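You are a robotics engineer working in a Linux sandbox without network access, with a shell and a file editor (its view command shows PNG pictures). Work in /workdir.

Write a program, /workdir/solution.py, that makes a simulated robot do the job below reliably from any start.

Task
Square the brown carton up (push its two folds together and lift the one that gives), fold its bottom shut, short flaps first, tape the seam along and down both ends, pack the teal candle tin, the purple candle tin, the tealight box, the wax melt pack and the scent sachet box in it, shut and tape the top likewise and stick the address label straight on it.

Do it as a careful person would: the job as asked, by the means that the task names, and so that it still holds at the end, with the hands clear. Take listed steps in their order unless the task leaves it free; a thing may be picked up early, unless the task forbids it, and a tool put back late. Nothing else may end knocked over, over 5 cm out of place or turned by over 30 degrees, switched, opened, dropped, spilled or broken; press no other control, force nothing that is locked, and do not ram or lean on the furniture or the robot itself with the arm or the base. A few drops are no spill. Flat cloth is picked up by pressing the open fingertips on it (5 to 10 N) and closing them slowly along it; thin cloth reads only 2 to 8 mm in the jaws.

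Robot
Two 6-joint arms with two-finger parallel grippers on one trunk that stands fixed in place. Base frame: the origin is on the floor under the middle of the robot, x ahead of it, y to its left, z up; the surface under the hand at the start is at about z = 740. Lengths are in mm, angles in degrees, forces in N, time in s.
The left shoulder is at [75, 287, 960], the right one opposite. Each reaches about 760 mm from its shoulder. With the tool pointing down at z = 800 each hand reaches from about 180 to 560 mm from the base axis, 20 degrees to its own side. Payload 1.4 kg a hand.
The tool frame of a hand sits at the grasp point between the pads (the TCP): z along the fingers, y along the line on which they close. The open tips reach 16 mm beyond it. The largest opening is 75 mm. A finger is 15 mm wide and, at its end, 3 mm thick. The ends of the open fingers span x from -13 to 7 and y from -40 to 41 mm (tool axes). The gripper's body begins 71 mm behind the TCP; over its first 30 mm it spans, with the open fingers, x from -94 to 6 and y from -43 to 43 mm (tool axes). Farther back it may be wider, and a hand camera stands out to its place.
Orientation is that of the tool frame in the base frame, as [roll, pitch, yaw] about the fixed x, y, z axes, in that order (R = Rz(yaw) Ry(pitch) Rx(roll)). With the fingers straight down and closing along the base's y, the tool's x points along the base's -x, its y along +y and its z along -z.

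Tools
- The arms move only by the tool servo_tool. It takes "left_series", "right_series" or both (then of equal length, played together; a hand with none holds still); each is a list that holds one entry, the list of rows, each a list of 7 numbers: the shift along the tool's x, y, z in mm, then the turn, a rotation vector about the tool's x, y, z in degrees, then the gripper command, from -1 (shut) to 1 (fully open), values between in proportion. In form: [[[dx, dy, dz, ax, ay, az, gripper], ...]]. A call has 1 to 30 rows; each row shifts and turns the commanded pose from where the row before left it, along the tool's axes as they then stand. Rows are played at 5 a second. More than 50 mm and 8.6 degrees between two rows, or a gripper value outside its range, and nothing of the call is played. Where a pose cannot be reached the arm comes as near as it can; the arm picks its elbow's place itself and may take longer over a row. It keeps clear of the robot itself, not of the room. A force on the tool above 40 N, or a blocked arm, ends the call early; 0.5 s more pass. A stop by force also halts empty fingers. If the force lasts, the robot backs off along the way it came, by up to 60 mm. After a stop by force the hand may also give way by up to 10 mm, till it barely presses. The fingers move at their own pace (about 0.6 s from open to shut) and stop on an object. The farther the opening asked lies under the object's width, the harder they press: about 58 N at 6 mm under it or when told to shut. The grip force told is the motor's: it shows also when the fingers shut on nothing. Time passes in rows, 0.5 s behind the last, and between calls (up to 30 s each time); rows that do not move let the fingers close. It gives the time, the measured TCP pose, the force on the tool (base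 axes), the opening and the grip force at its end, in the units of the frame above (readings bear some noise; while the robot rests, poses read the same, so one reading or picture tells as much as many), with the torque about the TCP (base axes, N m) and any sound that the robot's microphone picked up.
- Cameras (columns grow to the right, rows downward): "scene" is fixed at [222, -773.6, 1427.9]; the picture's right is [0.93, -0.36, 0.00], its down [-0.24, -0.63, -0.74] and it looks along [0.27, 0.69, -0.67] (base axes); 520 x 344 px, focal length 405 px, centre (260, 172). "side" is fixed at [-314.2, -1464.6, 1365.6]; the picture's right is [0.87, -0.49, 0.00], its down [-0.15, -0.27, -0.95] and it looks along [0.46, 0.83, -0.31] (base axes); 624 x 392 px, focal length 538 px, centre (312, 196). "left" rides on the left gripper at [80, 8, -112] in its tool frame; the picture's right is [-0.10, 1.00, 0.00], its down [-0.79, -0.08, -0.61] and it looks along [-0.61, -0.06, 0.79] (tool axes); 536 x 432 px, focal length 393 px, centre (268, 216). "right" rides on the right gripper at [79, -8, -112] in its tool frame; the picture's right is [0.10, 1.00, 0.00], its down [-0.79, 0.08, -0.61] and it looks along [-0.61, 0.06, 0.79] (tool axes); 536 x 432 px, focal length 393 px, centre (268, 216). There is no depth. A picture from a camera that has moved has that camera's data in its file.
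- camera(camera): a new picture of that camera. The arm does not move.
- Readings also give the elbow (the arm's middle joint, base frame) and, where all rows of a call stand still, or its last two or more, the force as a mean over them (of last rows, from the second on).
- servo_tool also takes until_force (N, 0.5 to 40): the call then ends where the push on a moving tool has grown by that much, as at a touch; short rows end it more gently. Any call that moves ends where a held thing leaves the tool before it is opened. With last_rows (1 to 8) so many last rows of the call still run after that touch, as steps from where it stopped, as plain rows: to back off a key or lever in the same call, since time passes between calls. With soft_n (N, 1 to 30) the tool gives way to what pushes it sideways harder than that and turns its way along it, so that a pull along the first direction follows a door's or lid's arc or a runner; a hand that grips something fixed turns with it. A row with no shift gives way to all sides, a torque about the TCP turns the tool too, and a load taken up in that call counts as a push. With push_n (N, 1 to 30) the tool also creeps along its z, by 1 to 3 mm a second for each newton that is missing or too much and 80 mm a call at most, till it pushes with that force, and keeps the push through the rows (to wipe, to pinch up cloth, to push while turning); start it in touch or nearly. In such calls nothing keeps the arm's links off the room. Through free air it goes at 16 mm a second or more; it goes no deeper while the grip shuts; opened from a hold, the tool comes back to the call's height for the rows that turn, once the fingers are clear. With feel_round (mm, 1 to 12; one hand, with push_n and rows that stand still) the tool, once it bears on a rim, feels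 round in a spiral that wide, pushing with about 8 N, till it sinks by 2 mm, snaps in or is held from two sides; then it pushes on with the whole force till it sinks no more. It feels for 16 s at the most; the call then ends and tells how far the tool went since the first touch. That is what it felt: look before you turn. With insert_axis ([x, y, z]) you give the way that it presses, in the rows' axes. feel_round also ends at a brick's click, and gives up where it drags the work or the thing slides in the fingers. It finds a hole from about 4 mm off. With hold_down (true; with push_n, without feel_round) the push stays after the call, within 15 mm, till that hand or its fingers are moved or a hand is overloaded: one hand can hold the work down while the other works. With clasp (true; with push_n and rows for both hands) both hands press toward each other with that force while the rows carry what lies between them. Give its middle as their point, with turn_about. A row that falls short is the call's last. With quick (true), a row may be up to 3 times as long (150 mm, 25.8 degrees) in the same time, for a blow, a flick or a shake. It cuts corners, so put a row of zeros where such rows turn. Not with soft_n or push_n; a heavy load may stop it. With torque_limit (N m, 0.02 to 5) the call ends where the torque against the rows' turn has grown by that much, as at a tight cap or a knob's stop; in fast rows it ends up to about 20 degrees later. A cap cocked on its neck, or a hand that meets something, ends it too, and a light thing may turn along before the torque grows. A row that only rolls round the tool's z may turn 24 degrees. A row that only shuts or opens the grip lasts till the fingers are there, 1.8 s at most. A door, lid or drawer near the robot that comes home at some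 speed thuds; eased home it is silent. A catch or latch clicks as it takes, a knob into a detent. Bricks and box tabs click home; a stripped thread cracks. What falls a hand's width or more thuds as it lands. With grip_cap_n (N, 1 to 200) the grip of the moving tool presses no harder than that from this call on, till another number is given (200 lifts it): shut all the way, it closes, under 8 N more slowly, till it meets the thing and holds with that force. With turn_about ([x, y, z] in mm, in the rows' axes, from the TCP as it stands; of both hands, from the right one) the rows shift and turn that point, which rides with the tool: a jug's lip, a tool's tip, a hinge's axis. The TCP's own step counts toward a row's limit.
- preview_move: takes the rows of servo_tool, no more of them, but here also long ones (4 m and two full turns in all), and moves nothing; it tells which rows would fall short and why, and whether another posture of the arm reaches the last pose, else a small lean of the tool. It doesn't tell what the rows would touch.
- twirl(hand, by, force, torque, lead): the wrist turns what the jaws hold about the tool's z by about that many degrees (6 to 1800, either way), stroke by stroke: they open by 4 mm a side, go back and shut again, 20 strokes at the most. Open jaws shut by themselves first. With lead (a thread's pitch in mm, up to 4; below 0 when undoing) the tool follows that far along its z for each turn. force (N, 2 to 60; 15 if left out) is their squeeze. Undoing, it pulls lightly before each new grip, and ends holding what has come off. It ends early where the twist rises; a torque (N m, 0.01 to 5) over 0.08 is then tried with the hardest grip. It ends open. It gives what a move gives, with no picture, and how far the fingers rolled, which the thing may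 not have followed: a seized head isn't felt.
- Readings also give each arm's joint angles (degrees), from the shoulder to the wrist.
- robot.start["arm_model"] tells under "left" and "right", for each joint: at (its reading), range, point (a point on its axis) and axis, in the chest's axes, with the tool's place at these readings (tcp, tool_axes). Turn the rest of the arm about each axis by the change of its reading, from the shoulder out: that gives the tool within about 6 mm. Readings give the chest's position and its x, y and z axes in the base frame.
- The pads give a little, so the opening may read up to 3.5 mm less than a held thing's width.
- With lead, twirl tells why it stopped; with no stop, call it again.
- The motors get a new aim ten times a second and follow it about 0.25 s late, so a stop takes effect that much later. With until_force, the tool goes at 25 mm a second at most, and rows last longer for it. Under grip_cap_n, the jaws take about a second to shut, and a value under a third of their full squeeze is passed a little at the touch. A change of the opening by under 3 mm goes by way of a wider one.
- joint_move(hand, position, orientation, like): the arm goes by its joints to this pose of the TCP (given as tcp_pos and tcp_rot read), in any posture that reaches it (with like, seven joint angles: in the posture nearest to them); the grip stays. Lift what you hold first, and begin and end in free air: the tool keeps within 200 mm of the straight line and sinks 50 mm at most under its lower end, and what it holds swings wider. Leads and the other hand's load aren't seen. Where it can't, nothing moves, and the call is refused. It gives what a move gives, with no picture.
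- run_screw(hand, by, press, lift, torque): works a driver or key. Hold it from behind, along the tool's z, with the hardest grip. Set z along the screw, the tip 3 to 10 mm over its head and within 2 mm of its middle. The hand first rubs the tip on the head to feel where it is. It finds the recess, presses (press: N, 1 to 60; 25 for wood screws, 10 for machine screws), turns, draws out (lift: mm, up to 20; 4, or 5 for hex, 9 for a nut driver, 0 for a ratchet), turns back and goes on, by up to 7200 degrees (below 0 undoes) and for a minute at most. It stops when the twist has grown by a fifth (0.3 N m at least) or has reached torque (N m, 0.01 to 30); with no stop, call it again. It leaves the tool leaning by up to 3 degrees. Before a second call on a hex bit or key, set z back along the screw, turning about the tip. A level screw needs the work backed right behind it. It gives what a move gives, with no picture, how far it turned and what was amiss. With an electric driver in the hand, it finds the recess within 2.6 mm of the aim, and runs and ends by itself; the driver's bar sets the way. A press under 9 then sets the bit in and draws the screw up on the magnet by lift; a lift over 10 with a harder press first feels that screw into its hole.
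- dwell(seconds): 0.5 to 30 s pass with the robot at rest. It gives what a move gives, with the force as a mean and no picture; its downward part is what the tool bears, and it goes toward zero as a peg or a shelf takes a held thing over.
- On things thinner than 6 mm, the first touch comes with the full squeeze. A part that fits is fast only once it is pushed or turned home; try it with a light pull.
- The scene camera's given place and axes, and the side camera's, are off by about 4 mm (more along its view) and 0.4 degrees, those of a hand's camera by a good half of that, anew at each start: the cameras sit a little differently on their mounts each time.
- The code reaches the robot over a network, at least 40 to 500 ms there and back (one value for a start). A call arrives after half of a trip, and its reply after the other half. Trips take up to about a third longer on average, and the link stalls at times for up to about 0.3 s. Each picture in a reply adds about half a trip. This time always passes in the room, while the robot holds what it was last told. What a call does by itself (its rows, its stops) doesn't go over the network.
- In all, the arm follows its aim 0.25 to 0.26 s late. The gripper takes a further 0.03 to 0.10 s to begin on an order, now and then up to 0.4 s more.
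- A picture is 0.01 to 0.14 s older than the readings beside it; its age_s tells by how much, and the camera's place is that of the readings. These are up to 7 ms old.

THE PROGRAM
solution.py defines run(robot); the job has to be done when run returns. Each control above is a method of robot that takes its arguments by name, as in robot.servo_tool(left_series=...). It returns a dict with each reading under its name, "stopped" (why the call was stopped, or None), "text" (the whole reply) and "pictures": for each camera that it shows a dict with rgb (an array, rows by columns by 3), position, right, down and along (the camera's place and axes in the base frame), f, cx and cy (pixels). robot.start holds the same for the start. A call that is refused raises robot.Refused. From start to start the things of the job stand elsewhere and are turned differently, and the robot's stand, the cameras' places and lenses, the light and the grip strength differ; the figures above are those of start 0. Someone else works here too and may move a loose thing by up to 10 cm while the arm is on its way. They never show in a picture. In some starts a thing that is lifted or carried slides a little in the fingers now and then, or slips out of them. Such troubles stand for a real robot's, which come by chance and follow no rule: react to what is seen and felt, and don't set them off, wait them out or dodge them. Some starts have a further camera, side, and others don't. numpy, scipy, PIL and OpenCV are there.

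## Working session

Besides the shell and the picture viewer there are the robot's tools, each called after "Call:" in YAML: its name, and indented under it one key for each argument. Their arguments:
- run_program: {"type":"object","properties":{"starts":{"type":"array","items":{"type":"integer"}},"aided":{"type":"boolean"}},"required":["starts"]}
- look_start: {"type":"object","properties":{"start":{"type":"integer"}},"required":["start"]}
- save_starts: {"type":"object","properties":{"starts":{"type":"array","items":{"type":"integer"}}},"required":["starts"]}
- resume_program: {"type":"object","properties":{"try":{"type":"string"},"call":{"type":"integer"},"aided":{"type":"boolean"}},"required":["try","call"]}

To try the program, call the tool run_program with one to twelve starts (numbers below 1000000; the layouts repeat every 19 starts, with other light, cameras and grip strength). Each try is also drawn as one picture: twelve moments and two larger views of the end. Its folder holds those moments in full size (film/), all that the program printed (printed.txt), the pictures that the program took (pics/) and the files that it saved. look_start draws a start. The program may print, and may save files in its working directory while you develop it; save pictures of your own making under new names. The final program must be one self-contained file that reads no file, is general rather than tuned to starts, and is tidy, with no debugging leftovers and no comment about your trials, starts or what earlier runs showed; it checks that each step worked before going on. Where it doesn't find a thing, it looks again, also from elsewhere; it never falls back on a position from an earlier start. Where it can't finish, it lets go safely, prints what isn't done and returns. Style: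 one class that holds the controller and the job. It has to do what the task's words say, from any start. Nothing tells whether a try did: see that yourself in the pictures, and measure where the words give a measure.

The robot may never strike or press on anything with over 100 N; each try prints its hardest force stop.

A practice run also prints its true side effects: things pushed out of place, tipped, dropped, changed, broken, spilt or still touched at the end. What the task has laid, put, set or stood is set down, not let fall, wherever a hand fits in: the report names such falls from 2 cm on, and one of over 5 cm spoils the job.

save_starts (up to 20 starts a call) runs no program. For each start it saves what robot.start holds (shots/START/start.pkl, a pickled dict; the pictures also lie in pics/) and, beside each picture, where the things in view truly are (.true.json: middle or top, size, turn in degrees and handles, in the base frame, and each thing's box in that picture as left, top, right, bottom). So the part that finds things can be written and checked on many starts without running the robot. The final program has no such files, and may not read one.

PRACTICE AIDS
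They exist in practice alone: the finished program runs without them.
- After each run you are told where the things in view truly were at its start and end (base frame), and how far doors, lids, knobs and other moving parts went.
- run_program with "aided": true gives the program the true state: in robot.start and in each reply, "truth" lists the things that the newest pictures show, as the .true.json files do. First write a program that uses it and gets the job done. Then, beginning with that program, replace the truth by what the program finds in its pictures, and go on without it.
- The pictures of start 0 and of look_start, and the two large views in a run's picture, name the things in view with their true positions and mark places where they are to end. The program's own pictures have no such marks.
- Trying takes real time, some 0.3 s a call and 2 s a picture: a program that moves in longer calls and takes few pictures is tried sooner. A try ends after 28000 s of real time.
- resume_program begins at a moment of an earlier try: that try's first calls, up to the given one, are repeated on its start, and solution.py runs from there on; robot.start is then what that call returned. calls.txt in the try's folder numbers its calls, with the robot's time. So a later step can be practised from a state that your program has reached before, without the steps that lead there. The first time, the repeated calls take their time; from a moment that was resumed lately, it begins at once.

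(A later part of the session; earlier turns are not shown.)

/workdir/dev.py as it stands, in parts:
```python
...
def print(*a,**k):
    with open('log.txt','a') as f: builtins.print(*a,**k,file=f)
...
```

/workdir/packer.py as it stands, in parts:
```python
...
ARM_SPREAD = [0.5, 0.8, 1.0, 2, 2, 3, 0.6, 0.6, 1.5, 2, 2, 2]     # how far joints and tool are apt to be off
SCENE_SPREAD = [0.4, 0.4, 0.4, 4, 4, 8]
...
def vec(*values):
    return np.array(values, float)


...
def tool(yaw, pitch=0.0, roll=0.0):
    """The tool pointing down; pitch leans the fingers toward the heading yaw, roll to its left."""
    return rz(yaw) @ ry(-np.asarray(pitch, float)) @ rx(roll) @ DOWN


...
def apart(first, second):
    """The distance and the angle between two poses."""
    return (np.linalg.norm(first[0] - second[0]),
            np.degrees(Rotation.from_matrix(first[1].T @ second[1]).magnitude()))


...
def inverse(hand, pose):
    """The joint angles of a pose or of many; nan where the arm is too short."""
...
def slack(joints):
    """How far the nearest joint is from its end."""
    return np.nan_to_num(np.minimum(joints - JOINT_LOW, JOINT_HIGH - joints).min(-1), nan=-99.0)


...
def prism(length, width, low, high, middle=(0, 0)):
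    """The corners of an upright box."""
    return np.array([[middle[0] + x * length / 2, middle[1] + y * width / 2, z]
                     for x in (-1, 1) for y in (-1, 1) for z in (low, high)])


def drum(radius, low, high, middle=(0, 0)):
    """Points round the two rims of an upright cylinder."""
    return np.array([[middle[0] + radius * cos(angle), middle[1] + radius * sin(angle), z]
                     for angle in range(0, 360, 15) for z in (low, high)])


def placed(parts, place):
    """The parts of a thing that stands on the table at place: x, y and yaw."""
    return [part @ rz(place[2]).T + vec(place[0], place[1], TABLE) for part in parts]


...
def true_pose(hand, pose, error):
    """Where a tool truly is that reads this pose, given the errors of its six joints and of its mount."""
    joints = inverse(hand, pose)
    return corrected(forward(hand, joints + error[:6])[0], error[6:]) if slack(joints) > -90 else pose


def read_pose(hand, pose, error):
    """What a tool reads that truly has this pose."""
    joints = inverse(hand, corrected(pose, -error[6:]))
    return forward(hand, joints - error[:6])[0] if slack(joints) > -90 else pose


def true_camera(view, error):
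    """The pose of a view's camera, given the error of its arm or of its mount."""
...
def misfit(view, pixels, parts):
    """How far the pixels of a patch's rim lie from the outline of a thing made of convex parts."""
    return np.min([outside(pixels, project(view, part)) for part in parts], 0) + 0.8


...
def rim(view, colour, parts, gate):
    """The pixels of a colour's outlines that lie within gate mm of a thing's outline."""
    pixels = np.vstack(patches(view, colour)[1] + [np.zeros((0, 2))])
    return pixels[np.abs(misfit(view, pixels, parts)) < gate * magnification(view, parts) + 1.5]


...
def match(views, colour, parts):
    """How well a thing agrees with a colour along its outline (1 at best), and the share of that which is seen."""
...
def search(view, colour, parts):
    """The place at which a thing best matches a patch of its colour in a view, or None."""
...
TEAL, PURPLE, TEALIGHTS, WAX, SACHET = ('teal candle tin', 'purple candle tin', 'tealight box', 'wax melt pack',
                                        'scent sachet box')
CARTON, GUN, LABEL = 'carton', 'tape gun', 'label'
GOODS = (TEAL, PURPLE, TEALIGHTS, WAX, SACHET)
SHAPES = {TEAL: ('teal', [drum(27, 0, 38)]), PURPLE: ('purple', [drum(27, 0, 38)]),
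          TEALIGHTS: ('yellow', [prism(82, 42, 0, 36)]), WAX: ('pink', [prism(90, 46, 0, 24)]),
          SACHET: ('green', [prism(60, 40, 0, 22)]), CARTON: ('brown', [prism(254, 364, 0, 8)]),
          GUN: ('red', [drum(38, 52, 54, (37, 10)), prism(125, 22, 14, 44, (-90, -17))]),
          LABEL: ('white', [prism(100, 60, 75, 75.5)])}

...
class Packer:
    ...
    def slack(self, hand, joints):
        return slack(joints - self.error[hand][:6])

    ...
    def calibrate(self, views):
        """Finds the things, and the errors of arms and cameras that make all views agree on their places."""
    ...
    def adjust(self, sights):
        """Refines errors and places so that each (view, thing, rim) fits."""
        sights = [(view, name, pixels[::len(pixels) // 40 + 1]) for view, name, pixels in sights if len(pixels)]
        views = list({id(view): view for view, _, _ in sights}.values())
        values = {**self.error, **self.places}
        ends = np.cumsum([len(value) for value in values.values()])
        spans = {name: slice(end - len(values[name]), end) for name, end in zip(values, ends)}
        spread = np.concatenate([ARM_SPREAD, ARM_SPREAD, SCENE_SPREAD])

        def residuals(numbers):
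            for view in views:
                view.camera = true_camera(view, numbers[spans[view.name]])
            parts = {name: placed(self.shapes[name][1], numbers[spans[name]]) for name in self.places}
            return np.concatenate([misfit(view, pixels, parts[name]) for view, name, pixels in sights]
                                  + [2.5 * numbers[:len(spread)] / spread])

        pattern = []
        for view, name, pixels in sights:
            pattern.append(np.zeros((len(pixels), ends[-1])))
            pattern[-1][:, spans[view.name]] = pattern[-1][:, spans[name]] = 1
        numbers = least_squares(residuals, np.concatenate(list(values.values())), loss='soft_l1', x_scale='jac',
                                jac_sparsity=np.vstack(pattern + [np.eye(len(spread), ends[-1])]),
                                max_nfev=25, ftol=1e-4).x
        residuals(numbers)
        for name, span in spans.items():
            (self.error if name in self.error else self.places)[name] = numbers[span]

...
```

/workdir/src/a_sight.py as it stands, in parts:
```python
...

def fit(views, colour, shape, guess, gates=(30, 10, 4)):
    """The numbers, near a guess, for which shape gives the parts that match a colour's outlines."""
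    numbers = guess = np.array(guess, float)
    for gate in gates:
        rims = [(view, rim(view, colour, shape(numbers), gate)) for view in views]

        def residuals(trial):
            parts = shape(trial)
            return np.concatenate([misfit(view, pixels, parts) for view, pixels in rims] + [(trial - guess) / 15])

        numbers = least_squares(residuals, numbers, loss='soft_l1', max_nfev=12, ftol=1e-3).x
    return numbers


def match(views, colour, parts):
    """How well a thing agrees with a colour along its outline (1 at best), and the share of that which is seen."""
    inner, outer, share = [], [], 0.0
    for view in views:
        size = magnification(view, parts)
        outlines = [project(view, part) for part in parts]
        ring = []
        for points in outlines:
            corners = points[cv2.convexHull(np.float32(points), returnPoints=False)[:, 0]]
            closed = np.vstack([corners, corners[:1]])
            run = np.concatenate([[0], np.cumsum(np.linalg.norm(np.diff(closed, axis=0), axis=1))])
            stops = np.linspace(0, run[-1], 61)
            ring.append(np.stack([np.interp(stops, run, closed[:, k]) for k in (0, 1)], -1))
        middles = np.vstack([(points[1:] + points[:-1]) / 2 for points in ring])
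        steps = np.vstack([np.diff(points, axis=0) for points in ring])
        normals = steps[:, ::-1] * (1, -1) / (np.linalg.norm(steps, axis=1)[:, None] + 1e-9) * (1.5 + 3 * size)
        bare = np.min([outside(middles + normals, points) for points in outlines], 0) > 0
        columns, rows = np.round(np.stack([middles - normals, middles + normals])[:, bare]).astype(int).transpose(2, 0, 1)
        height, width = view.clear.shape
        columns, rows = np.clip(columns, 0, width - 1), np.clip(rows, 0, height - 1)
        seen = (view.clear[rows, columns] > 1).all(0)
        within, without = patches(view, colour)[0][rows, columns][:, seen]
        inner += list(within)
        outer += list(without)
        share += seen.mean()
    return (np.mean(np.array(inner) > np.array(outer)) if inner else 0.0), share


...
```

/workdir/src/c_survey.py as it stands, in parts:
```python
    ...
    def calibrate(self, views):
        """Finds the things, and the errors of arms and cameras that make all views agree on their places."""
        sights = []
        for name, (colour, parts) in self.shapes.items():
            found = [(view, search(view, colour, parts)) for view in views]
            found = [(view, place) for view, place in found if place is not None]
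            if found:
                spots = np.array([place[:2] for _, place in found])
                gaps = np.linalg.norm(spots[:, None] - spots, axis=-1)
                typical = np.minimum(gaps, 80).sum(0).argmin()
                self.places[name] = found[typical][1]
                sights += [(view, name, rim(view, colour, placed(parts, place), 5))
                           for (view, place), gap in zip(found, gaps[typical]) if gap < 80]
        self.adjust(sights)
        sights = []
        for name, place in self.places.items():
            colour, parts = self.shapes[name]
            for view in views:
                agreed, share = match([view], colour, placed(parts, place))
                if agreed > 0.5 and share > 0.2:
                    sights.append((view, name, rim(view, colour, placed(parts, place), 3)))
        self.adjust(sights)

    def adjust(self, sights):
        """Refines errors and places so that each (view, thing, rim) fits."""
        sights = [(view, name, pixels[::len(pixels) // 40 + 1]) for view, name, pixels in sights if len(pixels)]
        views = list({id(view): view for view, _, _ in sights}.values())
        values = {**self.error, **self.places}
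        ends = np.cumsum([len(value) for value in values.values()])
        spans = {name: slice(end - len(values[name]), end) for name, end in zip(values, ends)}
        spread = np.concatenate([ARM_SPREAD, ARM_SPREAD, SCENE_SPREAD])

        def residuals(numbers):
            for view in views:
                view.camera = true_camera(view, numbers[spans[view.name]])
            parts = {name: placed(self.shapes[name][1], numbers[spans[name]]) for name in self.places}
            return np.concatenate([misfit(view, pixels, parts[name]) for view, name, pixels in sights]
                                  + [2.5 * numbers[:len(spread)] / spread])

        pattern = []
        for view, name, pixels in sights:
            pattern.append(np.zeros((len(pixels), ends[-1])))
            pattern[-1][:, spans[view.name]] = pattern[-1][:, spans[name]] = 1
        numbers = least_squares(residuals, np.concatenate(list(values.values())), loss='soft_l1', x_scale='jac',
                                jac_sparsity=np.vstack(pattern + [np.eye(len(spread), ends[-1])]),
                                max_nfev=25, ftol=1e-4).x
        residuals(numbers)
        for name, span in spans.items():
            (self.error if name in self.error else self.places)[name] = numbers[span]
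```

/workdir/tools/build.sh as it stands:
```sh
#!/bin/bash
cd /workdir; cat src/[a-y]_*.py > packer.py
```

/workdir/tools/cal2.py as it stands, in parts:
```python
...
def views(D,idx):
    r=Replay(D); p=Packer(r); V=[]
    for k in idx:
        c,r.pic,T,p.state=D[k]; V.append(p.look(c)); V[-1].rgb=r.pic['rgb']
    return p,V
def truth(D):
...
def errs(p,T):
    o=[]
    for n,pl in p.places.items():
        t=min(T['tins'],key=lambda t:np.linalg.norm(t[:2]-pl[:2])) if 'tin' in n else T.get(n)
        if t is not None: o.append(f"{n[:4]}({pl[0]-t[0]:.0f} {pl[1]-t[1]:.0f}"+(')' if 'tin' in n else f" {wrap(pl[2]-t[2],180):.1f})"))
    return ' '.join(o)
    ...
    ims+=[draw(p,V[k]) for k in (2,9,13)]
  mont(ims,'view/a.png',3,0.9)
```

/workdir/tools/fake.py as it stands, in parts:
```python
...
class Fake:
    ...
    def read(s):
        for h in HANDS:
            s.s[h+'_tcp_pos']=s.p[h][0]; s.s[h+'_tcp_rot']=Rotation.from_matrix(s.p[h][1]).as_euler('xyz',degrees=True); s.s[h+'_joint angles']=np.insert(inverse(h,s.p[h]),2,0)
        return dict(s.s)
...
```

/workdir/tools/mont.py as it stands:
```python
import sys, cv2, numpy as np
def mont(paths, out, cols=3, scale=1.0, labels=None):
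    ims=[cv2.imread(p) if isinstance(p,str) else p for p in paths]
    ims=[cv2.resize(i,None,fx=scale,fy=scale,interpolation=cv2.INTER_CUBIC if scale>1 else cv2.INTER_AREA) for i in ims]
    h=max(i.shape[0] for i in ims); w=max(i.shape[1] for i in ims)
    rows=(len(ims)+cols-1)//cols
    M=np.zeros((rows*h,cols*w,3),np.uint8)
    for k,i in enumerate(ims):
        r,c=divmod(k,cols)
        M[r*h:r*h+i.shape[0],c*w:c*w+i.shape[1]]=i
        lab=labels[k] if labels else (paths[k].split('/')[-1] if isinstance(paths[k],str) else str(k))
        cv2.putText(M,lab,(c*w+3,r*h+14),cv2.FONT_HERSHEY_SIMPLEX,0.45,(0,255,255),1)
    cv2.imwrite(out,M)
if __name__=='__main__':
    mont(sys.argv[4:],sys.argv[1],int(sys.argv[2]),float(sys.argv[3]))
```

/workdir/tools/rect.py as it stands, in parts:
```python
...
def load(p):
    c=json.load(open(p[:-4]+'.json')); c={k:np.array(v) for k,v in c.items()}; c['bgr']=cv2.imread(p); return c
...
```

View /workdir/view/a.png

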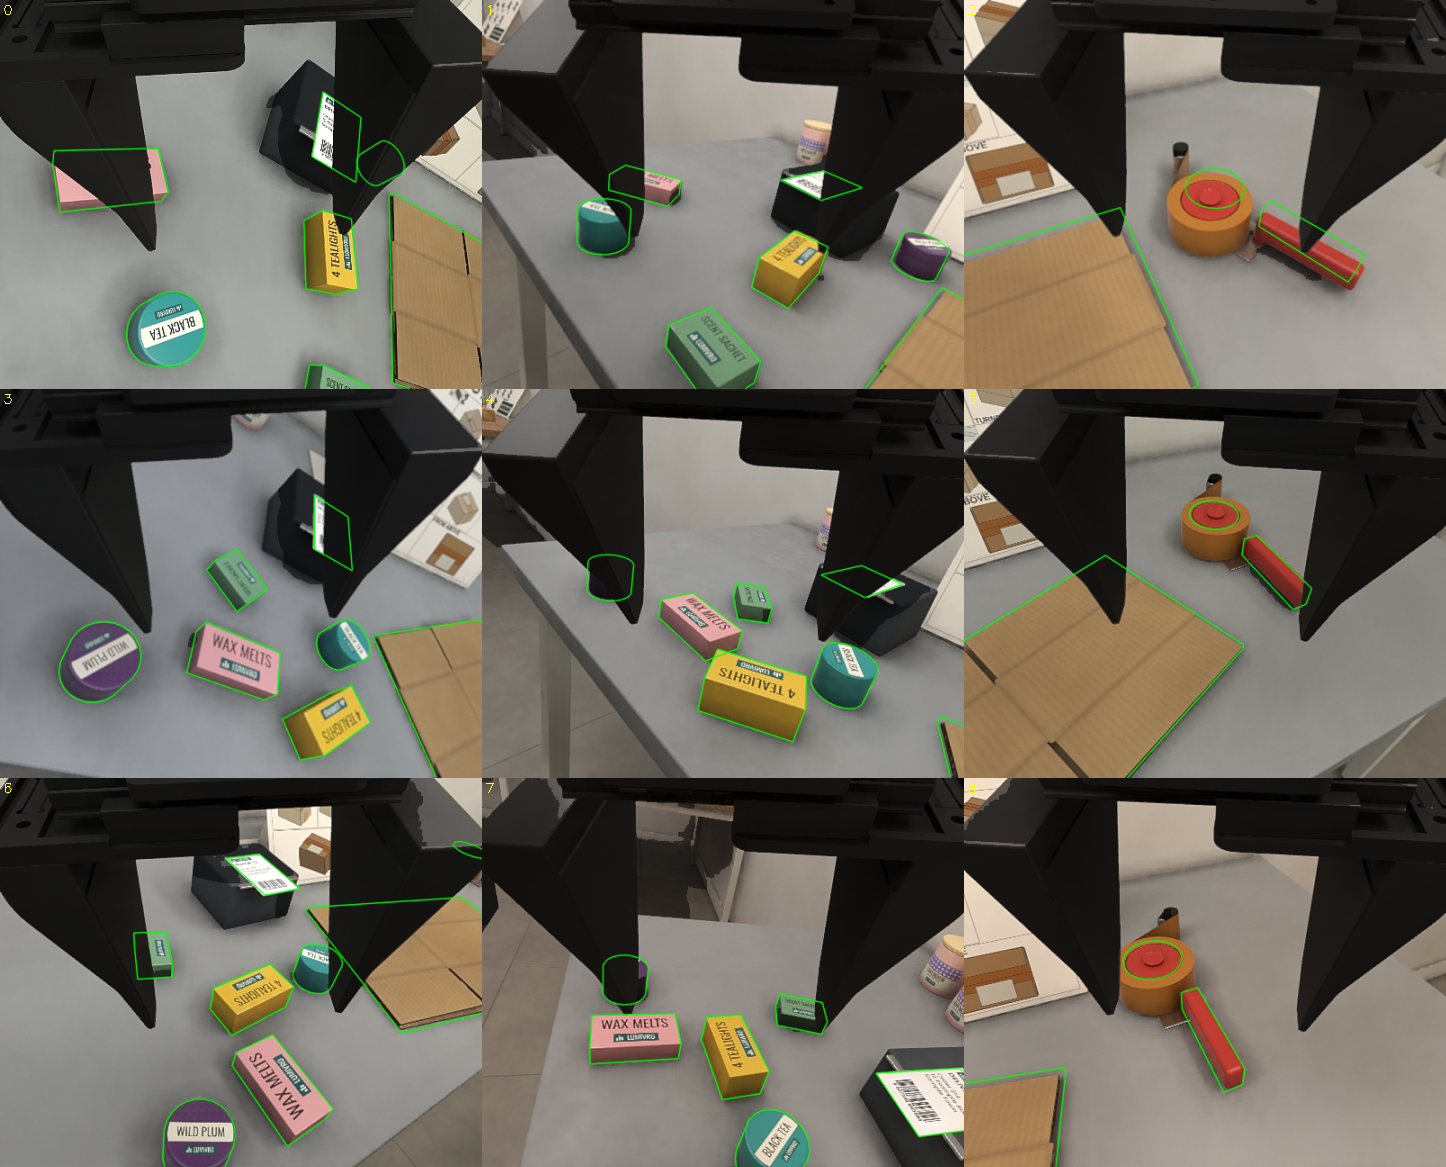

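```bash
cd /workdir && cat > tools/cal3.py <<'E'
from cal2 import *
import packer
A=[]
for s in (0,5,12):
    D=pickle.load(open(f'runs/033_start{s}/data.pkl','rb')); T=truth(D)
    p,V=views(D,range(36)); p.calibrate(V); S=[]
    for n,pl in p.places.items():
        col,parts=p.shapes[n]
        for v in V:
            if n==GUN:
                pl=search(v,col,parts)
                if pl is None: continue
            a,sh=match([v],col,placed(parts,pl))
            if a>0.5 and sh>0.2: r=rim(v,col,placed(parts,pl),8 if n in(GUN,CARTON) else 3); S.append((v,n,r[::len(r)//25+1]))
    TP={n:(min(T['tins'],key=lambda t:np.linalg.norm(t[:2]-pl[:2])) if 'tin' in n else T[n]) for n,pl in p.places.items()}
    A.append((p,V,S,TP))
d0=vec(254,364,0,0,8, 38,37,10,54, 125,22,14,44,-90,-17, 100,60,75, 27)
def shapes(d):
    o={n:SHAPES[n][1] for n in GOODS}; o[TEAL]=o[PURPLE]=[drum(d[18],0,38)]
    o[CARTON]=[prism(d[0],d[1],0,d[4],d[2:4])]; o[GUN]=[drum(d[5],d[8]-2,d[8],d[6:8]),prism(*d[9:13],d[13:15])]; o[LABEL]=[prism(d[15],d[16],d[17],d[17]+.5)]
    return o
d=d0.copy(); X=[np.concatenate([p.error['left'],p.error['right'],p.error['scene'],[0,0,0]]) for p,*_ in A]
sl={'left':slice(0,12),'right':slice(12,24),'scene':slice(24,30)}; bi={'left':30,'right':31,'scene':32}
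sp=np.concatenate([ARM_SPREAD,ARM_SPREAD,SCENE_SPREAD,[9,9,9]])
def res(k,x,d,only=None):
    p,V,S,TP=A[k]; sh=shapes(d)
    for v in V: v.camera=true_camera(v,x[sl[v.name]])
    P={n:placed(sh[n],TP[n]) for n in TP}
    return np.concatenate([misfit(v,r,P[n])+x[bi[v.name]] for v,n,r in S if only is None or n in only]+[2*x/sp])
for it in range(3):
    for k in range(3):
        s=least_squares(lambda x:res(k,x,d,GOODS if it==0 else None),X[k],loss='soft_l1',max_nfev=10); X[k]=s.x
        if it!=1: print(k,'med %.2f'%np.median(abs(s.fun)),s.x[:12],s.x[12:24],s.x[24:])
    d=least_squares(lambda d:np.concatenate([res(k,X[k],d) for k in range(3)]),d,loss='soft_l1',max_nfev=8).x; print(d)
pickle.dump(X,open('/tmp/X.pkl','wb'))
for k in range(3):
    p,V,S,TP=A[k]; res(k,X[k],d); sh=shapes(d)
    print({n[:6]:np.median(np.concatenate([misfit(v,r,placed(sh[n],TP[n])) for v,m,r in S if m==n])).round(1).item() for n in TP})
E
cd tools && sed -i "s#f'runs/#f'/workdir/runs/#; s#'view/a.png'#'/workdir/view/a.png'#" cal2.py cal3.py && time python cal3.py
```

```text
0 med 0.96 [-0.2  0.5 -0.2  1.3  1.1  3.3 -0.   0.  -1.6 -3.5  1.4  1.4] [ 0.1  0.7  0.1 -0.3  0.8  2.9  0.3 -0.3 -0.1  0.8  3.5 -5.4] [ 0.1  0.2 -0.1  0.4 -0.8 -0.1  0.3  0.6  0.1]
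1 med 1.08 [ 0.1  0.3  0.6 -2.7 -0.9  0.3 -0.  -0.5 -0.   4.1 -0.2 -6.7] [ 0.   0.4  0.5  0.3  2.1  2.4  0.3 -0.1 -0.2 -1.3  2.9 -3. ] [-0.3  0.4  1.  -0.4 -1.2 -5.4  0.8  0.2 -0.1]
2 med 1.34 [-0.2  0.2 -0.3  1.6  0.2 -3.5 -0.  -0.4  0.4  1.7  1.5 -6. ] [-0.4  0.7  0.3 -0.9 -1.4 -1.8  0.3 -0.3 -0.1 -0.6 -0.2 -1.9] [ 0.4 -0.1 -1.4  1.7  1.5 -6.6 -0.2  0.4  0. ]
[249.4 361.7  -2.6  -3.3  11.7  37.9  37.1   8.6  51.6 132.   20.7  13.2  43.2 -90.8 -18.1 104.1  62.2  74.4  26.1]
[250.2 362.1  -2.1  -3.6  10.1  37.3  34.4   8.2  52.3 131.   20.7  12.3  42.  -90.7 -18.3 103.3  62.1  74.2  25.8]
0 med 0.86 [-0.3  0.6 -0.3  1.4  1.1  3.1  0.1  0.1 -1.8 -3.2  1.6  1.4] [ 0.1  0.7  0.  -0.3  0.8  3.   0.3 -0.2 -0.1  0.7  3.3 -5.2] [ 0.1  0.3  0.  -0.4  0.4 -6.2  0.1  0.3 -0.1]
1 med 0.91 [  0.2  -0.1   1.4  -3.4  -0.8   0.7  -0.4  -0.3   0.2   4.2  -1.4 -10.1] [ 0.   0.1  0.8  0.2  2.2  2.3  0.3 -0.1 -0.1 -3.2  2.5  0.5] [ 0.1  0.1 -0.1  0.9  1.  -9.4  0.3  0.1 -0.2]
2 med 0.97 [-0.1  0.8 -1.4  2.6  0.2 -3.8 -0.2 -0.   0.1 -2.7  0.7  1.3] [-0.6  0.8  0.1 -0.7 -1.6 -1.3  0.6 -0.3 -0.8 -1.2  0.9 -0.3] [ 0.1  0.   0.1 -0.3 -1.   2.6 -0.2  0.3 -0. ]
[250.4 362.2  -1.9  -3.6   9.5  37.2  35.1   8.2  51.8 130.8  20.6  11.9  41.2 -90.6 -18.3 102.8  61.9  74.1  25.7]
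{'teal c': -0.2, 'purple': -0.6, 'tealig': -0.1, 'wax me': 0.2, 'scent ': -0.2, 'carton': -0.2, 'tape g': -0.2, 'label': -0.1}
{'teal c': -0.3, 'purple': 0.1, 'tealig': -0.3, 'wax me': 0.2, 'scent ': -0.3, 'carton': -0.1, 'tape g': 0.5, 'label': -0.2}
{'teal c': -0.3, 'purple': -0.3, 'tealig': -0.3, 'wax me': 0.4, 'scent ': -0.1, 'carton': 0.1, 'tape g': -0.3, 'label': -0.0}
real	1m7.523s
user	1m11.634s
sys	0m1.124s
```

```bash
cd /workdir && python - <<'E'
s=open('/workdir/src/a_sight.py').read()
s=s.replace("[drum(27, 0, 38)]","[drum(26, 0, 38)]").replace("prism(254, 364, 0, 8)","prism(250, 362, 0, 9)").replace("drum(38, 52, 54, (37, 10)), prism(125, 22, 14, 44, (-90, -17))","drum(37, 50, 52, (35, 8)), prism(131, 21, 12, 41, (-91, -18))").replace("prism(100, 60, 75, 75.5)","prism(102, 62, 74, 75)").replace("0) + 0.8","0) + 1.0")
open('/workdir/src/a_sight.py','w').write(s)
s=open('/workdir/src/c_survey.py').read()
s=s.replace("[2.5 * numbers","[PW[0] * numbers").replace("max_nfev=25, ftol=1e-4","max_nfev=25, ftol=1e-4, tr_options={'atol': 1e-9, 'btol': 1e-9}")
open('/workdir/src/c_survey.py','w').write(s)
E
echo "PW=[2.5]" >> src/a_sight.py; tools/build.sh; sed -i 's/rz(t\[.yaw.\])\[:,0\]\*75)/rz(t["yaw"])@vec(78.5,-2,0))/' tools/cal2.py
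cat > tools/cal4.py <<'E'
from cal2 import *
import packer
X=pickle.load(open('/tmp/X.pkl','rb'))
for pw in (2.5,6,12):
  packer.PW[0]=pw; print('PW',pw)
  for k,s in enumerate((0,5,12)):
    D=pickle.load(open(f'/workdir/runs/033_start{s}/data.pkl','rb')); T=truth(D)
    for idx in ([0,1,2,3,4,5,6,17,18,19,20,21,22,33,34],[0,7,8,9,10,11,12,23,24,25,26,27,28,33,35]):
        p,V=views(D,idx); t=time.time(); p.calibrate(V); o=[]
        for h,x in (('left',X[k][:12]),('right',X[k][12:24])):
            e=[];a=[];z=[]
            for n,pl in p.places.items():
                tr=min(T['tins'],key=lambda t:np.linalg.norm(t[:2]-pl[:2])) if 'tin' in n else T[n]
                for yaw in (-60,0,60):
                    P=(vec(pl[0],pl[1],770),tool(yaw,20))
                    if slack(inverse(h,P))<3: continue
                    Q=true_pose(h,read_pose(h,P,p.error[h]),x); e.append(np.linalg.norm(Q[0][:2]-tr[:2])); z.append(Q[0][2]-770); a.append(apart(P,Q)[1])
            o.append(f'{h[0]} xy {np.mean(e):.1f}/{np.max(e):.1f} z {np.mean(z):.1f}/{np.abs(z).max():.1f} rot {np.mean(a):.1f}')
        print(s,f'{time.time()-t:.0f}s',*o,errs(p,T)[:95])
E
cd tools; python cal4.py
```

```text
PW 2.5
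0 3s l xy 3.2/5.5 z -2.9/3.9 rot 1.1 r xy 2.9/5.7 z -0.1/0.3 rot 1.3 teal(-8 5) purp(-3 11) teal(-5 8 0.9) wax (-11 6 1.1) scen(-4 5 1.0) cart(3 10 2.0) tape(11 5 1
0 4s l xy 3.3/5.9 z -1.8/2.0 rot 1.0 r xy 7.7/32.3 z -2.1/2.7 rot 1.2 teal(-5 3) purp(2 8) teal(-1 5 0.7) wax (-7 5 1.1) scen(-1 2 0.4) cart(8 7 2.4) tape(23 -21 -1.
5 3s l xy 4.1/7.7 z 2.4/2.6 rot 1.8 r xy 3.7/8.1 z 0.6/1.0 rot 1.2 teal(-1 -11) purp(6 -8) teal(-0 -8 -1.4) wax (2 -9 -1.1) scen(2 -12 -1.7) cart(-9 -10 -1.4) tap
5 3s l xy 4.5/10.2 z 2.9/3.6 rot 2.1 r xy 3.7/8.0 z 0.3/0.9 rot 1.8 teal(2 -14) purp(10 -10) teal(2 -11 -1.7) wax (5 -12 -1.5) scen(5 -15 -2.2) cart(-8 -13 -2.6) t
12 3s l xy 3.9/9.3 z -1.0/1.3 rot 0.8 r xy 4.9/10.9 z 0.5/1.2 rot 1.4 teal(-8 5) purp(-12 3) teal(-11 4 1.0) wax (-11 3 1.3) scen(-13 7 0.2) cart(-5 4 1.0) tape(-7 1
12 3s l xy 5.3/11.6 z -0.4/1.1 rot 1.6 r xy 5.1/9.1 z -0.7/0.7 rot 1.5 teal(-8 11) purp(-13 8) teal(-11 11 1.3) wax (-11 8 1.8) scen(-13 14 1.5) cart(-1 12 1.9) tape(
PW 6
0 3s l xy 2.9/5.0 z -2.3/3.2 rot 1.1 r xy 3.2/6.3 z 0.1/0.2 rot 1.2 teal(-7 5) purp(-2 11) teal(-4 8 0.9) wax (-10 6 1.1) scen(-3 5 0.9) cart(4 10 1.8) tape(11 5 1
0 4s l xy 3.2/5.6 z -1.6/1.8 rot 1.0 r xy 6.3/27.1 z -1.7/2.2 rot 1.2 teal(-5 3) purp(2 8) teal(-1 5 0.7) wax (-7 5 1.0) scen(-1 3 0.4) cart(4 8 0.6) tape(22 -16 -1.
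5 3s l xy 3.8/7.6 z 2.1/2.3 rot 1.7 r xy 3.5/7.3 z 0.6/1.0 rot 1.2 teal(-0 -10) purp(6 -8) teal(0 -8 -1.4) wax (2 -9 -1.1) scen(2 -12 -1.7) cart(-8 -10 -1.6) tape
5 3s l xy 4.5/10.2 z 2.9/3.6 rot 2.0 r xy 3.4/7.0 z 0.7/1.2 rot 1.7 teal(2 -13) purp(10 -10) teal(3 -10 -1.7) wax (6 -11 -1.4) scen(6 -14 -2.1) cart(-8 -12 -2.6) t
12 3s l xy 3.9/9.0 z -0.9/1.2 rot 0.8 r xy 4.9/11.0 z 0.6/1.3 rot 1.4 teal(-8 5) purp(-12 4) teal(-11 5 1.0) wax (-11 3 1.3) scen(-13 7 0.2) cart(-4 5 1.1) tape(-7 1
12 3s l xy 4.9/11.5 z -0.4/0.9 rot 1.5 r xy 5.1/9.9 z -0.7/0.8 rot 1.4 teal(-7 9) purp(-13 7) teal(-11 9 1.2) wax (-11 7 1.8) scen(-13 13 1.5) cart(-2 11 1.9) tape(-2
PW 12
0 3s l xy 2.4/4.3 z -1.4/2.2 rot 0.9 r xy 2.9/7.4 z -0.0/0.2 rot 1.0 teal(-6 3) purp(-2 8) teal(-3 5 0.6) wax (-8 4 0.8) scen(-3 3 0.6) cart(2 7 1.6) tape(10 1 1.0)
0 3s l xy 3.1/5.7 z -1.4/1.6 rot 1.0 r xy 5.6/22.2 z -1.5/2.1 rot 1.2 teal(-4 2) purp(1 8) teal(-1 5 0.6) wax (-7 4 0.9) scen(-1 2 0.4) cart(3 7 0.6) tape(20 -11 -0.
5 3s l xy 3.6/7.5 z 2.0/2.1 rot 1.6 r xy 3.1/6.1 z 0.7/1.1 rot 1.1 teal(-0 -10) purp(6 -7) teal(1 -8 -1.3) wax (3 -9 -1.0) scen(2 -11 -1.7) cart(-7 -9 -1.1) tape(
5 3s l xy 4.6/10.1 z 2.9/3.6 rot 1.6 r xy 2.8/5.0 z 2.1/2.6 rot 1.2 teal(4 -11) purp(10 -9) teal(5 -9 -1.2) wax (7 -10 -0.9) scen(7 -12 -1.7) cart(-1 -11 -1.0) tap
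12 3s l xy 3.7/8.7 z -0.8/1.1 rot 0.8 r xy 4.8/11.1 z 0.7/1.3 rot 1.4 teal(-8 5) purp(-11 4) teal(-11 5 1.0) wax (-10 3 1.3) scen(-13 7 0.1) cart(-4 5 1.0) tape(-7 1
12 3s l xy 4.5/11.4 z -0.5/0.7 rot 1.4 r xy 5.0/10.6 z -0.8/1.0 rot 1.4 teal(-7 8) purp(-12 6) teal(-10 8 1.2) wax (-11 6 1.7) scen(-12 11 1.4) cart(-2 9 1.8) tape(-3 
```

```bash
cd /workdir && python - <<'E'
s=open('/workdir/src/a_sight.py').read()
a=s.index('def fit('); b=s.index('def match(')
s=s[:a]+'''def refine(residuals, numbers, expected, spread, rounds):
    """The numbers that make the residuals (pixels) small but for strays, and keep near what is expected."""
    numbers = np.array(numbers, float)
    for _ in range(rounds):
        errors = residuals(numbers)
        slopes = np.array([residuals(numbers + step) - errors for step in 0.02 * np.eye(len(numbers))]) / 0.02
        weights = 1 / (1 + (errors / (1 + 2 * np.median(np.abs(errors)) if len(errors) else 1)) ** 2)
        pull = 1 / np.broadcast_to(spread, len(numbers)) ** 2
        step = np.linalg.solve(slopes * weights @ slopes.T + np.diag(pull),
                               slopes * weights @ errors + pull * (numbers - expected))
        numbers -= step
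        if np.abs(step).max() < 0.1:
            break
    return numbers


def fit(views, colour, shape, guess, gates=(30, 10, 4)):
    """The numbers, near a guess, for which shape gives the parts that match a colour's outlines."""
    numbers = guess
    for gate in gates:
        rims = [(view, rim(view, colour, shape(numbers), gate)) for view in views]

        def residuals(trial):
            parts = shape(trial)
            return np.concatenate([misfit(view, pixels, parts) for view, pixels in rims])

        numbers = refine(residuals, numbers, guess, 6.0, 5)
    return numbers


'''+s[b:]
open('/workdir/src/a_sight.py','w').write(s)
s=open('/workdir/src/c_survey.py').read()
a=s.index('    def adjust(')
s=s[:a]+'''    def adjust(self, sights):
        """Refines errors and places so that each (view, thing, rim) fits."""
        values = {**self.error, **self.places}
        ends = np.cumsum([len(value) for value in values.values()])
        spans = {name: slice(end - len(values[name]), end) for name, end in zip(values, ends)}
        known = {}

        def residuals(numbers):
            keys = [(k, *numbers[spans[view.name]], *numbers[spans[name]]) for k, (view, name, _) in enumerate(sights)]
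            for key, (view, name, pixels) in zip(keys, sights):
                if key not in known:
                    view.camera = true_camera(view, numbers[spans[view.name]])
                    known[key] = misfit(view, pixels[::len(pixels) // 40 + 1],
                                        placed(self.shapes[name][1], numbers[spans[name]]))
            return np.concatenate([known[key] for key in keys])

        places = np.concatenate(list(self.places.values()))
        spread = np.concatenate([ARM_SPREAD, ARM_SPREAD, SCENE_SPREAD]) / PW[0]
        numbers = refine(residuals, np.concatenate(list(values.values())), np.concatenate([0 * spread, places]),
                         np.concatenate([spread, np.full(len(places), 20)]), 7)
        for name, span in spans.items():
            (self.error if name in self.error else self.places)[name] = numbers[span]
        for view, _, _ in sights:
            view.camera = true_camera(view, self.error[view.name])
'''
s=s.replace("""        self.adjust(sights)
        sights = []
""","""        self.adjust(sights)
        for view in views:
            view.camera = true_camera(view, self.error[view.name])
        sights = []
""").replace("""        for view, _, _ in sights:
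            view.camera = true_camera(view, self.error[view.name])
""","").replace("def adjust(self, sights)","def adjust(self, views, sights)").replace("""        for view in views:
            view.camera = true_camera(view, self.error[view.name])
        sights = []
""","        sights = []\n").replace("self.adjust(sights)","self.adjust(views, sights)")+"""        for view in views:
            view.camera = true_camera(view, self.error[view.name])
"""
open('/workdir/src/c_survey.py','w').write(s)
E
tools/build.sh; cd tools; sed -i 's/(2.5,6,12)/(3,10)/' cal4.py; python cal4.py
```

```text
PW 3
0 4s l xy 2.7/4.6 z -2.2/3.0 rot 1.0 r xy 2.8/5.5 z 0.3/0.4 rot 1.1 teal(-7 4) purp(-3 10) teal(-4 7 0.8) wax (-10 5 0.9) scen(-3 5 0.8) cart(3 8 1.8) tape(8 9 1.9
0 4s l xy 3.1/5.6 z -1.3/1.5 rot 1.0 r xy 6.9/31.0 z -1.8/2.4 rot 1.1 teal(-5 2) purp(1 7) teal(-1 4 0.6) wax (-7 4 0.9) scen(-1 2 0.3) cart(5 6 1.7) tape(22 -21 -1.
5 4s l xy 4.6/8.2 z 2.8/3.0 rot 1.7 r xy 2.9/5.8 z 0.6/1.0 rot 1.1 teal(-0 -10) purp(6 -7) teal(0 -8 -1.3) wax (2 -8 -1.0) scen(2 -11 -1.6) cart(-6 -9 -1.2) tape(
5 4s l xy 4.5/9.9 z 3.0/3.8 rot 1.6 r xy 2.7/4.9 z 2.0/2.6 rot 1.2 teal(5 -11) purp(10 -8) teal(5 -8 -1.2) wax (7 -9 -0.9) scen(7 -11 -1.6) cart(1 -10 -0.9) tape(
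12 4s l xy 3.8/9.0 z -0.7/1.1 rot 0.8 r xy 4.4/10.2 z 0.9/1.5 rot 1.4 teal(-8 5) purp(-12 3) teal(-11 5 1.0) wax (-11 3 1.3) scen(-13 7 0.2) cart(-4 5 1.1) tape(-6 1
12 3s l xy 4.7/11.1 z -0.1/0.5 rot 1.4 r xy 4.3/7.9 z -0.6/0.7 rot 1.3 teal(-8 9) purp(-13 7) teal(-11 9 1.1) wax (-11 7 1.6) scen(-12 12 1.5) cart(-3 11 1.7) tape(-2
PW 10
0 4s l xy 2.0/3.9 z -0.8/1.2 rot 0.7 r xy 3.0/6.6 z 1.4/1.7 rot 0.9 teal(-3 1) purp(-2 6) teal(-2 3 0.6) wax (-6 2 0.4) scen(-2 2 -0.2) cart(2 5 1.3) tape(8 1 0.3)
0 4s l xy 3.3/6.2 z -0.8/0.9 rot 1.0 r xy 6.0/21.5 z -0.9/1.8 rot 1.1 teal(-3 -0) purp(0 6) teal(-1 2 0.7) wax (-6 2 0.8) scen(-0 0 0.4) cart(3 4 1.1) tape(19 -11 -0
5 4s l xy 5.5/10.0 z 3.4/3.9 rot 1.1 r xy 2.1/3.3 z 1.1/1.2 rot 0.6 teal(3 -7) purp(7 -6) teal(4 -6 -1.0) wax (5 -6 -0.8) scen(4 -8 -1.3) cart(1 -5 -0.3) tape(7 -3
5 4s l xy 4.8/10.1 z 3.4/4.1 rot 1.0 r xy 4.5/8.9 z 1.9/2.3 rot 0.6 teal(7 -7) purp(10 -6) teal(7 -5 -0.6) wax (8 -6 -0.3) scen(8 -7 -1.1) cart(6 -6 -0.4) tape(-7 
12 3s l xy 3.4/8.6 z -0.4/0.9 rot 0.7 r xy 4.2/10.7 z 0.7/0.9 rot 1.3 teal(-7 4) purp(-10 2) teal(-10 3 1.0) wax (-9 2 1.2) scen(-12 5 -0.0) cart(-4 4 0.8) tape(-7 1
12 3s l xy 4.2/10.9 z -0.5/1.1 rot 1.0 r xy 3.5/8.2 z -1.8/2.2 rot 1.2 teal(-7 5) purp(-11 3) teal(-9 5 1.0) wax (-9 3 1.4) scen(-11 7 1.3) cart(-2 6 1.4) tape(-4 11 
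```

```bash
cd /workdir && cat runs/011_start9/log.txt | cut -c1-150 | head -40; cat runs/012_start9/log.txt | cut -c1-150; cat runs/018_start9/log.txt | cut -c1-170 | head -30
```

```text
3 5 0 L (1 4 5) R (3 -6 1) (5 -1 1) wall 2.0 
4 12 0 L (-2 12 2) R (-2 -10 0) (5 -0 2) wall 2.0 
5 12 6 L (1 9 3) R (0 -10 -1) (5 0 2) wall 2.0 
6 20 6 L (-3 17 1) R (2 -17 1) (5 0 2) wall 2.0 
7 23 6 L (0 19 1) R (3 -21 2) (5 0 2) wall 2.0 
8 26 6 L (2 18 2) R (1 -21 2) (5 0 3) wall 2.0 
9 29 6 L (-1 22 1) R (2 -24 2) (5 1 3) wall 2.0 
10 32 6 L (-6 28 -3) R (0 -26 5) (4 1 4) wall 16.5 
11 4 8 L (-1 3 2) R (2 -4 -1) (5 0 1) wall 11.0 
      C(328 -135 749)y-84t3 bw=169 ftf=0 lbf=0 ltf=-0 lw=11 rbf=-0 rtf=-0 rw=11
12 4 12 L (-1 2 2) R (1 -5 -1) (6 1 -1) wall 11.0 
      C(328 -135 756)y-83t7 bw=169 ftf=0 lbf=0 ltf=-0 lw=11 rbf=-0 rtf=-0 rw=11
13 4 18 L (0 2 2) R (4 -7 0) (6 1 -3) wall 25.0 
      C(329 -135 755)y-83t7 bw=155 ftf=0 lbf=0 ltf=-0 lw=25 rbf=-0 rtf=-0 rw=25
14 4 24 L (1 3 5) R (0 -4 -0) (5 -0 -0) wall 58.0 
      C(328 -136 743)y-84t1 bw=122 kbf=0 lbf=0 ltf=-0 lw=58 rbf=-0 rtf=-0 rw=58
15 4 28 L (1 3 6) R (2 -3 3) (5 -0 -0) wall 68.7 
      C(328 -136 743)y-84t1 bw=111 kbf=0 lbf=0 ltf=-0 lw=69 rbf=-0 rtf=-0 rw=69
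16 4 31 L (2 6 7) R (2 -3 3) (5 -0 0) wall 79.0 
      C(328 -136 744)y-84t1 bw=101 kbf=0 lbf=0 ltf=-0 lw=79 rbf=-0 rtf=-0 rw=79
17 4 35 L (-1 6 8) R (-2 -2 1) (5 -0 1) wall 90.6 
      C(328 -135 744)y-84t1 bw=89 kbf=0 lbf=0 ltf=-0 lw=91 rbf=-0 rtf=-0 rw=91
18 4 38 L (-1 8 8) R (-2 -2 1) (5 -0 1) wall 100.8 
      C(328 -135 744)y-84t1 bw=79 kbf=0 lbf=0 ltf=-0 lw=101 rbf=-0 rtf=-0 rw=101
      C(330 -124 742)y-83t0 bw=140 ftf=0 kbf=0 ktf=-0 lbf=0 ltf=-0 lw=40 rw=40
      C(330 -124 742)y-83t0 bw=140 kbf=0 ktf=-0 ltf=-0 lw=40 rbf=-0 rtf=-0 rw=40
      C(330 -124 742)y-83t0 bw=140 kbf=0 ktf=-0 ltf=-0 lw=40 rbf=-0 rtf=-0 rw=40
      C(330 -124 742)y-83t0 bw=140 kbf=0 ktf=-0 ltf=-0 lw=40 rbf=-0 rtf=-0 rw=40
      C(328 -135 744)y-83t1 bw=78 kbf=0 lbf=0 ltf=-0 lw=102 rbf=-0 rtf=-0 rw=102
1 100 (0 -2 -0) (337 -214 897) None
      C(330 -137 744)y-83t1 bw=76 kbf=0 lbf=0 ltf=-0 lw=104 rbf=-0 rtf=-0 rw=104
2 105 (-1 -2 2) (337 -204 886) None
      C(336 -148 748)y-86t3 bw=64 kbf=0 lbf=0 ltf=-0 lw=116 rbf=-0 rtf=-0 rw=116
3 112 (-3 -4 1) (336 -184 879) None
      C(337 -146 743)y-85t1 bw=59 kbf=0 lbf=0 ltf=-0 lw=121 rbf=-0 rtf=-0 rw=121
5 112 (-2 -2 0) (337 -184 878) None
      C(337 -145 742)y-85t0 bw=60 kbf=0 lbf=0 ltf=-0 lw=120 rbf=-0 rtf=-0 rw=120
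6 115 (-2 -2 1) (336 -178 875) None
      C(337 -144 742)y-85t0 bw=58 fbf=0 ftf=0 kbf=0 ktf=-0 rbf=-0 rtf=-0 rw=122
7 125 (-2 -2 2) (336 -156 869) None
      C(338 -133 742)y-85t0 bw=53 fbf=0 kbf=0 ktf=-0 lw=127 rbf=-0 rtf=-0 rw=127
8 135 (-2 -3 2) (334 -139 855) None
      C(338 -132 742)y-85t0 bw=45 fbf=0 ftf=0 kbf=0 ktf=-0 rbf=-0 rtf=-0 rw=135
9 145 (2 -1 17) (334 -137 853) None
      C(338 -132 742)y-85t0 bw=45 fbf=0 ftf=0 kbf=0 ktf=-0 rbf=-0 rtf=-0 rw=135
10 155 (4 2 30) (332 -139 851) None
      C(338 -132 742)y-85t0 bw=45 fbf=0 ftf=0 kbf=0 ktf=-0 rbf=-0 rtf=-0 rw=135
12 140 (3 1 6) (333 -141 853) None
      C(338 -132 742)y-85t0 bw=45 fbf=0 ftf=0 kbf=0 ktf=-0 rbf=-0 rtf=-0 rw=135
13 120 (3 2 0) (335 -170 877) None
      C(336 -130 742)y-85t0 bw=60 fbf=0 kbf=0 ktf=-0 lw=120 rbf=-0 rtf=-0 rw=120
14 100 (3 1 0) (338 -217 893) None
      C(336 -130 742)y-85t0 bw=79 fbf=0 kbf=0 ktf=-0 lw=101 rbf=-0 rtf=-0 rw=101
15 80 (2 1 -1) (342 -269 891) None
      C(336 -130 742)y-85t0 bw=89 kbf=0 ktf=-0 lbf=0 lw=91 rbf=-0 rtf=-0 rw=91
      C(336 -130 742)y-85t0 bw=90 kbf=0 lbf=0 ltf=-0 lw=90 rbf=-0 rtf=-0 rw=90
      C(336 -130 742)y-85t0 bw=90 kbf=0 lbf=0 ltf=-0 lw=90 rbf=-0 rtf=-0 rw=90
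      C(336 -130 742)y-85t0 bw=90 kbf=0 lbf=0 ltf=-0 lw=90 rbf=-0 rtf=-0 rw=90
1 -35 900 (287 27 913) (315 -292 914) (2 -1 -0) (0 -0 -0)  
      C(336 -129 742)y-85t0 bw=90 fbf=0 kbf=0 ktf=-0 lbf=0 ltf=-0 lw=90 rbf=-0 rtf=-0 rw=90
2 -35 780 (290 7 794) (312 -273 795) (1 0 2) (1 -1 1)  
      C(336 -129 742)y-85t0 bw=90 fbf=0 ftf=0 kbf=0 lbf=0 ltf=-0 lw=90 rbf=-0 rtf=-0 rw=90
3 -35 775 (290 -14 788) (308 -251 789) (-2 2 1) (2 -2 -2)  
      C(336 -129 742)y-85t0 bw=90 fbf=0 ftf=0 kbf=0 lbf=0 ltf=-0 lw=90 rbf=-0 rtf=-0 rw=90
4 -35 775 (293 -17 790) (310 -247 791) (-1 4 -0) (2 -3 -1)  
      C(337 -127 742)y-85t0 bw=90 fbf=0 ftf=0 kbf=0 lbf=0 ltf=-0 lw=90 rbf=-0 rtf=-0 rw=90
6 -40 816 (288 -17 830) (305 -247 832) (-0 4 -2) (-0 -4 -1)  
      C(321 -128 773)y-86t15 bw=90 fbf=0 ftf=0 kbf=0 lbf=0 ltf=-0 lw=90 rbf=-0 rtf=-0 rw=90
7 -35 852 (293 -17 865) (310 -247 866) (-1 4 -2) (1 -4 -1)  in(314 -129 891)y-86
      C(316 -129 802)y-86t29 bw=90 fbf=0 kbf=0 lbf=0 ltf=-0 lw=90 rbf=-0 rtf=-0 rw=90
9 -22 880 (307 -17 892) (324 -247 894) (-1 2 -1) (-0 -2 -1)  
      C(317 -130 827)y-86t43 bw=90 fbf=0 ftf=1 kbf=0 lbf=0 ltf=-0 lw=90 rbf=-0 rtf=-0 rw=90
10 -2 898 (326 -15 912) (343 -245 913) (-3 4 -1) (-2 -3 -0)  
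      C(324 -129 848)y-86t58 bw=90 fbf=0 ftf=1 kbf=0 lbf=0 ltf=-0 lw=90 rbf=-0 rtf=-0 rw=90
12 21 906 (348 -13 920) (366 -242 920) (-3 5 -1) (-3 -3 -0)  
      C(337 -127 857)y-86t68 bw=90 fbf=0 kbf=0 lbf=0 ltf=-0 lw=90 rbf=-0 rtf=-0 rw=90
13 44 902 (370 -11 918) (388 -241 918) (-4 5 0) (-2 -3 -0)  
      C(353 -126 863)y-86t76 bw=90 fbf=0 kbf=0 lbf=0 ltf=-0 lw=90 rbf=-0 rtf=-0 rw=90
15 44 899 (371 -9 912) (389 -242 912) (0 0 2) (3 -1 -0)  
      C(365 -125 866)y-86t90 bw=90 fbf=0 ftf=1 lbf=0 ltf=-0 lw=90 rbf=-0 rtf=-0 rw=90
16 44 899 (369 22 911) (393 -272 914) (3 -1 -1) (-4 1 -0)  
      C(365 -125 866)y-86t90 bw=90 fbf=0 ftf=1 lbf=0 ltf=-0 lw=90 rbf=-0 rtf=-0 rw=90
17 0 1000 (315 76 1013) (349 -341 1011) (1 -0 1) (2 -1 1)  
      C(365 -125 866)y-86t90 fbf=0 ftf=1 kbf=0 lbf=0 ltf=-0 lw=90 rbf=-0 rtf=-0 rw=90
      C(365 -125 866)y-86t90 fbf=0 kbf=0 lbf=0 ltf=-0 lw=90 rbf=-0 rtf=-0 rw=90
[('brown carton', None, [365.0, -125.0, 866.0]), ('brown carton inside', None, None), ('brown carton left bottom flap', [434.0, -13.0, 913.0], [434.0, -13.0, 951.0]), ('b
```

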